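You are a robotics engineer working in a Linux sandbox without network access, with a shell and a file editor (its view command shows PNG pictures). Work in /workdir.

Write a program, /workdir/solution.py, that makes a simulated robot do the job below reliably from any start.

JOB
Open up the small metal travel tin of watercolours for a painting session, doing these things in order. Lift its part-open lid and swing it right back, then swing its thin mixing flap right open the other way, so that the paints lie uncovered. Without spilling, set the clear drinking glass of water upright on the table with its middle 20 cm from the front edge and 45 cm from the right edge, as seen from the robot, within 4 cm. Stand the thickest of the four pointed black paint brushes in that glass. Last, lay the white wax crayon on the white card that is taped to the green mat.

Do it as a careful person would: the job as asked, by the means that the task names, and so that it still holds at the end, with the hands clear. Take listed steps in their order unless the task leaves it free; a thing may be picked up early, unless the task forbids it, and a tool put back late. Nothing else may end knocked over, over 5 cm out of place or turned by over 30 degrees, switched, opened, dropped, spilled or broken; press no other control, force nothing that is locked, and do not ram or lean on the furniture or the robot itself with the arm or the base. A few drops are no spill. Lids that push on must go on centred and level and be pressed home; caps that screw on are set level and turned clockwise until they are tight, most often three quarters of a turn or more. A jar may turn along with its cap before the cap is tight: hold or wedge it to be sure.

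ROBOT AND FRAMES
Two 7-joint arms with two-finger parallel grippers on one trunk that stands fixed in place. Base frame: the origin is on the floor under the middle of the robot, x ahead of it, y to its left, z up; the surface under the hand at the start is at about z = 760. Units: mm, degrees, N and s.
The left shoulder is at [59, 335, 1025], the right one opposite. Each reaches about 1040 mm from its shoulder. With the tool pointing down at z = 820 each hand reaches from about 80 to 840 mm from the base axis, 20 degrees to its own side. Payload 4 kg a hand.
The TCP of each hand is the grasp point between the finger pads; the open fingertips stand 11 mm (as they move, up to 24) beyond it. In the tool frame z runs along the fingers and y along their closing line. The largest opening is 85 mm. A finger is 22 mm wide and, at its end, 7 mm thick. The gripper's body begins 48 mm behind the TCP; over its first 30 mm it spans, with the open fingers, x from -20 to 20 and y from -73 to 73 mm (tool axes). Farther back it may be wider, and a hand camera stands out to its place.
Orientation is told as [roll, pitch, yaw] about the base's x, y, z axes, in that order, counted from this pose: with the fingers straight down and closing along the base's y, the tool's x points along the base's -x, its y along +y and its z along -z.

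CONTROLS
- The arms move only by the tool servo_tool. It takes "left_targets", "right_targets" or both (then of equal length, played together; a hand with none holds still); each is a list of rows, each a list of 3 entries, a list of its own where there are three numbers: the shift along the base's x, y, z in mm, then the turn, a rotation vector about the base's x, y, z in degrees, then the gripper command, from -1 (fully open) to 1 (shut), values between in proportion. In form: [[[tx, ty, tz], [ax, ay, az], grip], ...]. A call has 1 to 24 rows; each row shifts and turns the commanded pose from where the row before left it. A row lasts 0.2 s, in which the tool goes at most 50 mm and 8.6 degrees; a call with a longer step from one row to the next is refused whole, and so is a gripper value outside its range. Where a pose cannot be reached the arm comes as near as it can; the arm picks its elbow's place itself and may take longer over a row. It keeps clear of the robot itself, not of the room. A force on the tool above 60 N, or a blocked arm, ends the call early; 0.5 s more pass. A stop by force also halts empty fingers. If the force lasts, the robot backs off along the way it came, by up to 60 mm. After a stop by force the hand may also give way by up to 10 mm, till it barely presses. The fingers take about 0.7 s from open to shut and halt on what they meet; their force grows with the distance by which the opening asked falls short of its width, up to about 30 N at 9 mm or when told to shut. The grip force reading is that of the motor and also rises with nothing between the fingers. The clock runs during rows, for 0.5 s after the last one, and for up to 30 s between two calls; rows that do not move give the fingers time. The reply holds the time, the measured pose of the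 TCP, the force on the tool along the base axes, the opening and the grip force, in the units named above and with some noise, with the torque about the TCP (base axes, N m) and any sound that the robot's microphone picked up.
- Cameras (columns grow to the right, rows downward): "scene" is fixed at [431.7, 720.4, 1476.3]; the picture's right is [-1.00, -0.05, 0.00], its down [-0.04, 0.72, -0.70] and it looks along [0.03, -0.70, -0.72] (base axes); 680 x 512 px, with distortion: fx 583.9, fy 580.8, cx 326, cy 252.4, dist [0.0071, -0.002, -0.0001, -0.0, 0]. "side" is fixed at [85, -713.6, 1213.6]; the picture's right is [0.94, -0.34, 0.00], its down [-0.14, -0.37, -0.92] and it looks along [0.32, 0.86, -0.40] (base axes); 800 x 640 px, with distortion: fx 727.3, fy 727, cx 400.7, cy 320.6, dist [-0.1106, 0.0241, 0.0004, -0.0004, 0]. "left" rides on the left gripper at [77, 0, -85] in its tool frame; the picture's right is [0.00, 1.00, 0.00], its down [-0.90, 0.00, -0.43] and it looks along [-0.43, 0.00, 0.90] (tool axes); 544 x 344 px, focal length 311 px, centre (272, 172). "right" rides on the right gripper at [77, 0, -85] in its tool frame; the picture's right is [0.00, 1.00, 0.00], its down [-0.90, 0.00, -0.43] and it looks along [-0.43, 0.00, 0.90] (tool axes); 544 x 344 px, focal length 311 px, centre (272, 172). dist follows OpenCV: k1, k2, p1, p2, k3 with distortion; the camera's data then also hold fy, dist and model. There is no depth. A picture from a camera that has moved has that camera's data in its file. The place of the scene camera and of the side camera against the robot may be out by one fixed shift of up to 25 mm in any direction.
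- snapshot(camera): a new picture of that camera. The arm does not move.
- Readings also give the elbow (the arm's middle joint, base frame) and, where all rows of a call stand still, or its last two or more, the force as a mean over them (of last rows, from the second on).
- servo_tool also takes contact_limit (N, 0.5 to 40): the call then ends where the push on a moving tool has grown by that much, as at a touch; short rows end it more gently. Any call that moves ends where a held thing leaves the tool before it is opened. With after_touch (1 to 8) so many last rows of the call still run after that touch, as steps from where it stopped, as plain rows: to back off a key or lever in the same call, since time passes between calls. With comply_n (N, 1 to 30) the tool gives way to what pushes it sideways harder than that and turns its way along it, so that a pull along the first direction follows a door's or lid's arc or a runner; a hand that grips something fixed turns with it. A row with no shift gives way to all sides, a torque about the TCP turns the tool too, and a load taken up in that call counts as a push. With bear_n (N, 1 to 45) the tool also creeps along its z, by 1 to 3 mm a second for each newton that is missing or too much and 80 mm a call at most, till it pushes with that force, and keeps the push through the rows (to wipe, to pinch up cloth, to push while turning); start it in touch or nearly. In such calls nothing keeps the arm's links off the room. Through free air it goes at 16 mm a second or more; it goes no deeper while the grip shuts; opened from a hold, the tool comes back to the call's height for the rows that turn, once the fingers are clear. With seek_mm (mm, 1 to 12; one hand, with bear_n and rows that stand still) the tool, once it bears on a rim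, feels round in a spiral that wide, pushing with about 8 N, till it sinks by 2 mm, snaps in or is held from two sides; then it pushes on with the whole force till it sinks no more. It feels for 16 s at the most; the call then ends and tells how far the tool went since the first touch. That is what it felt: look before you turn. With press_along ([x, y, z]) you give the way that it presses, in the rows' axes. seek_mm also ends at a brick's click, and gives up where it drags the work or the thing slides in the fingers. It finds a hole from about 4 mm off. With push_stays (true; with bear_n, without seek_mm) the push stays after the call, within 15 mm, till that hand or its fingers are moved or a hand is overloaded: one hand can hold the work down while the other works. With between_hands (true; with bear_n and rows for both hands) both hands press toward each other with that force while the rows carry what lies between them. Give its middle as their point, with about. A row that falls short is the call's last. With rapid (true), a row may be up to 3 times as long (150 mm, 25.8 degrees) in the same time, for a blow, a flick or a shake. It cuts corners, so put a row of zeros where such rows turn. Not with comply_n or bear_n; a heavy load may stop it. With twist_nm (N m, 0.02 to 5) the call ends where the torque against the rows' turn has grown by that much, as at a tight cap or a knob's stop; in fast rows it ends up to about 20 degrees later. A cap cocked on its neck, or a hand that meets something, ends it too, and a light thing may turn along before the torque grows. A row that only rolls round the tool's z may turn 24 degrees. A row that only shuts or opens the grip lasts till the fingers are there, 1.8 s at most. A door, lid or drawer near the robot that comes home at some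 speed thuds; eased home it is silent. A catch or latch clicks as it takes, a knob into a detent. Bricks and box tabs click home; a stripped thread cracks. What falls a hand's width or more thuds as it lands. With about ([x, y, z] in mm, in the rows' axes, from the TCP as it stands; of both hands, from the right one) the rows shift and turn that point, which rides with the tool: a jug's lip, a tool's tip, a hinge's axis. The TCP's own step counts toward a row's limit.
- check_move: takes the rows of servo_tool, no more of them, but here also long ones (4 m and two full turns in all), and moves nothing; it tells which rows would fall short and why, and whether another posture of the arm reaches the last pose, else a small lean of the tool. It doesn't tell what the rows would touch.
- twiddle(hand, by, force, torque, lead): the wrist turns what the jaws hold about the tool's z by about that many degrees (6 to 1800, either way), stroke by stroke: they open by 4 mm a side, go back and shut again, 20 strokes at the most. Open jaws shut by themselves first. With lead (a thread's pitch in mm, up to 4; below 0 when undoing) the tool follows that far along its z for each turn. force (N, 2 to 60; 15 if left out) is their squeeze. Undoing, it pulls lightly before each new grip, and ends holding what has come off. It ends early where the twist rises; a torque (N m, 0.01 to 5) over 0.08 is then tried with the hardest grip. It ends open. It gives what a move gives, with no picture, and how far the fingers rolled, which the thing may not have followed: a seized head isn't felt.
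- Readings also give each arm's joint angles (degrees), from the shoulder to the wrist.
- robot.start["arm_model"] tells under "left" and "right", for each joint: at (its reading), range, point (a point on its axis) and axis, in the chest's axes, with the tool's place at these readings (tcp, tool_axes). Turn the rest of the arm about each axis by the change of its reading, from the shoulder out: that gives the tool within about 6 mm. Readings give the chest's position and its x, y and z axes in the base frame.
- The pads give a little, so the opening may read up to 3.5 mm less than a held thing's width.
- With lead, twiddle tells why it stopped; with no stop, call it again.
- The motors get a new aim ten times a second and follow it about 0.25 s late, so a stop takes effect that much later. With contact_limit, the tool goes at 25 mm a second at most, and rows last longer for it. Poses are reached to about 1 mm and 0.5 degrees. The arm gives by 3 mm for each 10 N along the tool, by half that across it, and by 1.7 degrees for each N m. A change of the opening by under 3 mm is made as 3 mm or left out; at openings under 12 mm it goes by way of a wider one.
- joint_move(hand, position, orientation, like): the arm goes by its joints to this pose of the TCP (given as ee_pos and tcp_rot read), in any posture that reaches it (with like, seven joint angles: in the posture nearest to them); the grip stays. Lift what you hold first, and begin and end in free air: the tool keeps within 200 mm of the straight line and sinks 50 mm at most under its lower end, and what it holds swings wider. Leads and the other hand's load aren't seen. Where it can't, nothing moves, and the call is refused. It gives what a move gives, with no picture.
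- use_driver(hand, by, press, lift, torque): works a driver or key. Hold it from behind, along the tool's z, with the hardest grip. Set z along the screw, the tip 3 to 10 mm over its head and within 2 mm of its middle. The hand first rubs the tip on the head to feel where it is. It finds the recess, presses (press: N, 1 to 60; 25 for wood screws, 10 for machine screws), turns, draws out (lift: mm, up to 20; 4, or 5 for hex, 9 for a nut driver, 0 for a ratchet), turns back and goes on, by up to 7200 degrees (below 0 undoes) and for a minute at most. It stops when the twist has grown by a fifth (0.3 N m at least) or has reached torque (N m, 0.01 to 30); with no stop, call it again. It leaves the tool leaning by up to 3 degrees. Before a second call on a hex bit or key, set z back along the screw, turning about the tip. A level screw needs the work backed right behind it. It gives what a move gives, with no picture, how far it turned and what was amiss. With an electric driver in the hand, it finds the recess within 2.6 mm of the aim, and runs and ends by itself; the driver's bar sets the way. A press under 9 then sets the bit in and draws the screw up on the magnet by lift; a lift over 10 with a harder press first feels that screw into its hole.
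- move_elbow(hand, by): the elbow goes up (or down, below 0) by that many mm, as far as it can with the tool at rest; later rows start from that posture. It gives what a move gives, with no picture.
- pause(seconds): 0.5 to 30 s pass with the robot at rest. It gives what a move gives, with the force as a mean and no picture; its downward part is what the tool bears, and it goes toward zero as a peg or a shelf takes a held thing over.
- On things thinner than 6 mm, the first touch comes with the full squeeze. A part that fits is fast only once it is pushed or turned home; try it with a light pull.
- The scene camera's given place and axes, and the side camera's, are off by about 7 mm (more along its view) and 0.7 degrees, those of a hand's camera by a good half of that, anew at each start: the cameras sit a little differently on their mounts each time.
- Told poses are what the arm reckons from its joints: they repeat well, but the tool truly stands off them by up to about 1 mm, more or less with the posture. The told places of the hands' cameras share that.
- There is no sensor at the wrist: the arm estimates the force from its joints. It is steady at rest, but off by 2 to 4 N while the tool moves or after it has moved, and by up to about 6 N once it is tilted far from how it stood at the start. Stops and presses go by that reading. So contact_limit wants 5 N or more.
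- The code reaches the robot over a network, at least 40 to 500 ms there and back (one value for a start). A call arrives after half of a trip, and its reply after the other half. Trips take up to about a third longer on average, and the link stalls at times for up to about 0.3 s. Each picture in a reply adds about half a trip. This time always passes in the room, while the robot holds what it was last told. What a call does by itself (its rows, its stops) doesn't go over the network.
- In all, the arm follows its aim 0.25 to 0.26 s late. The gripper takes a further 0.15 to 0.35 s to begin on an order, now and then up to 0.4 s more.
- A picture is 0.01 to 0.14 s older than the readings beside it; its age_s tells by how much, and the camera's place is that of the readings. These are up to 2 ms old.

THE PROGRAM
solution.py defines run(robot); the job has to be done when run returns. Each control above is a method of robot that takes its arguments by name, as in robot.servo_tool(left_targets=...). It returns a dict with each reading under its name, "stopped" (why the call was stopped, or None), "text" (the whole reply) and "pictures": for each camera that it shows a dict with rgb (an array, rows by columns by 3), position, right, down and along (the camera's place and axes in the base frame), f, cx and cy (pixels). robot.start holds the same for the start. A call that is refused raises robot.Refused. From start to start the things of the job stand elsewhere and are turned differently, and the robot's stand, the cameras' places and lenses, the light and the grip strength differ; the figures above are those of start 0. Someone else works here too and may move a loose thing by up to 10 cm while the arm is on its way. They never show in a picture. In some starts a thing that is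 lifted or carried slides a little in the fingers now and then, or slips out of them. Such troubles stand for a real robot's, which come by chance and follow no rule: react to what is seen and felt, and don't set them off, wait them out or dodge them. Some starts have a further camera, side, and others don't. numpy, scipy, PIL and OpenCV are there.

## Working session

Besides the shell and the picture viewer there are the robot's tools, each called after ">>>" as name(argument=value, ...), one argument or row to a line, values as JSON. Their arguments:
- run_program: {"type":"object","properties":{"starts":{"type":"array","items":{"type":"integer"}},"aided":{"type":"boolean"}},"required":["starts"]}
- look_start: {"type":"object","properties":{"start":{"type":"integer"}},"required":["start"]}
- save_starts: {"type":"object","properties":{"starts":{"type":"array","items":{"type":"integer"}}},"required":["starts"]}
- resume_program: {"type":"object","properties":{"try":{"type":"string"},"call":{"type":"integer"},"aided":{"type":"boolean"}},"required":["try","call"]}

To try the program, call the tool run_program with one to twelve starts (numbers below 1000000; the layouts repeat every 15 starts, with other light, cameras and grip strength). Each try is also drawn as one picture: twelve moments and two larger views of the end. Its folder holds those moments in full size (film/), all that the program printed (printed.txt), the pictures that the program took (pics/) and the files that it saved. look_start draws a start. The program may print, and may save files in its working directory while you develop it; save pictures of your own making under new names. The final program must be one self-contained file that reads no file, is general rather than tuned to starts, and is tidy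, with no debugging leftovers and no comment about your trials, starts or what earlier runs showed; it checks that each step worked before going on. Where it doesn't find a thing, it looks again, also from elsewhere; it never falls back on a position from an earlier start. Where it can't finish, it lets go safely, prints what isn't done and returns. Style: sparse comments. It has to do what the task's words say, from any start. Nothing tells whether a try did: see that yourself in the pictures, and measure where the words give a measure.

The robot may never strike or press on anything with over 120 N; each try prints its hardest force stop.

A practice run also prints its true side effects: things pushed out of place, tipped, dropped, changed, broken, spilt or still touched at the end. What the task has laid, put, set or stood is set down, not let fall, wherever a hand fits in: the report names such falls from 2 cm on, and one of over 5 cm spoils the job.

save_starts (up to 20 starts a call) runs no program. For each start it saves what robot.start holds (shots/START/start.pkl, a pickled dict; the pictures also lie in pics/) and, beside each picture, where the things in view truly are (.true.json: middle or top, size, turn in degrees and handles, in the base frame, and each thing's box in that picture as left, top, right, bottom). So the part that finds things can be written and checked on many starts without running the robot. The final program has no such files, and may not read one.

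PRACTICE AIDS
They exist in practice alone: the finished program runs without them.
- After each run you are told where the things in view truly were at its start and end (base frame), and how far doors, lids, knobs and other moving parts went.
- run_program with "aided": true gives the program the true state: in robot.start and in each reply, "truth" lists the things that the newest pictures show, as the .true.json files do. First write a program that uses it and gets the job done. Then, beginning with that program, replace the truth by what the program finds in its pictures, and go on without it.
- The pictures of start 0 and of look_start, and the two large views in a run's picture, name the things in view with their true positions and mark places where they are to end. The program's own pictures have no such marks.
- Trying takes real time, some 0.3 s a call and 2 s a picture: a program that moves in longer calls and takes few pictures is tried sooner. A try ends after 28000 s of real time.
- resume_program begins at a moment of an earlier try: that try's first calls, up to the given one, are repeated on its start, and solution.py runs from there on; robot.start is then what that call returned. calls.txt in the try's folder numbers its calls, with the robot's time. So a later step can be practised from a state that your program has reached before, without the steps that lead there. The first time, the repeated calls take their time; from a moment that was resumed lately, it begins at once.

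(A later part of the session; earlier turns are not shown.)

View /workdir/v/a.png

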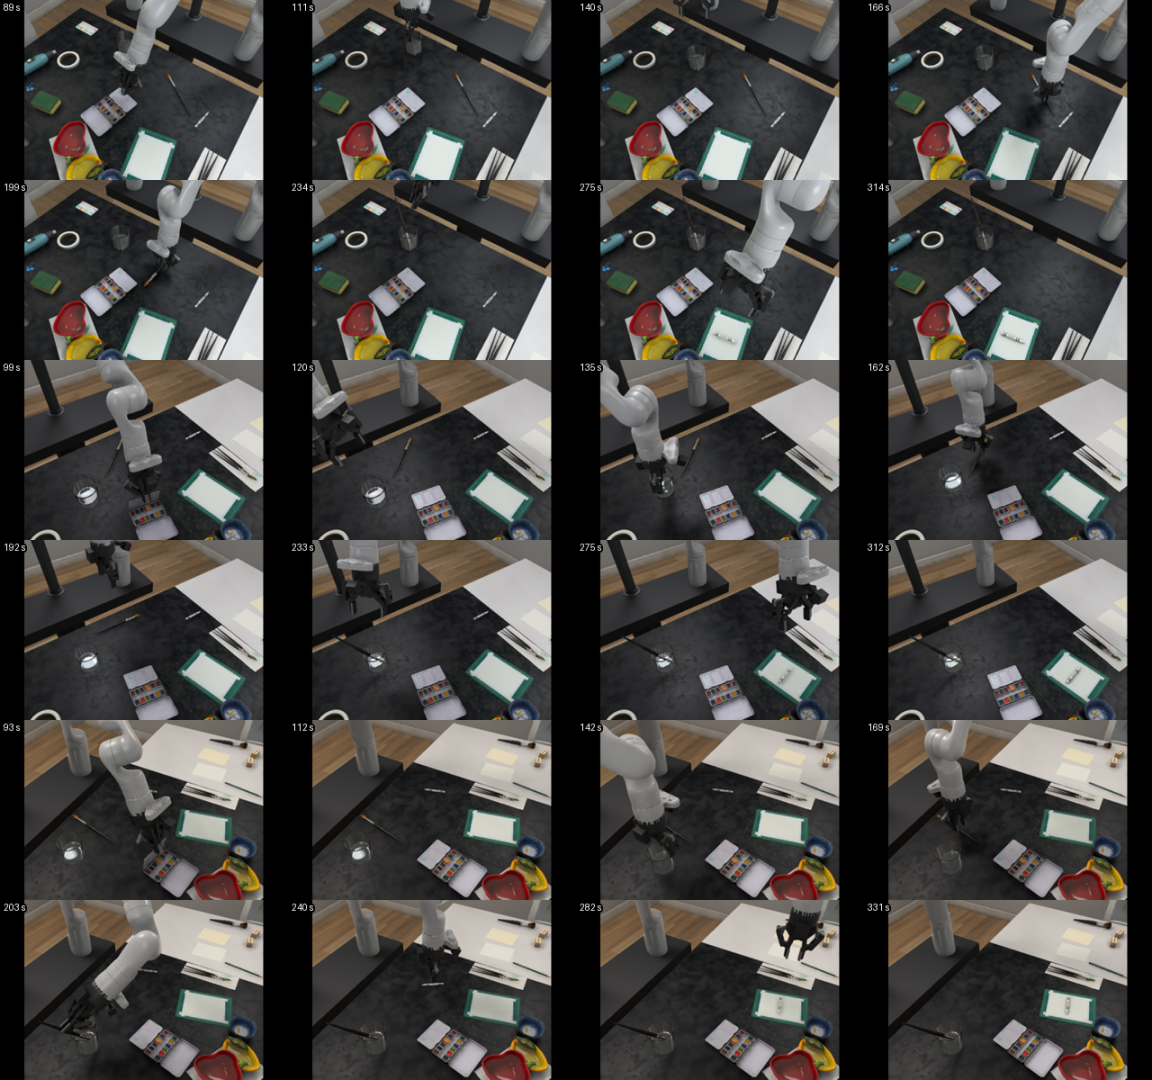

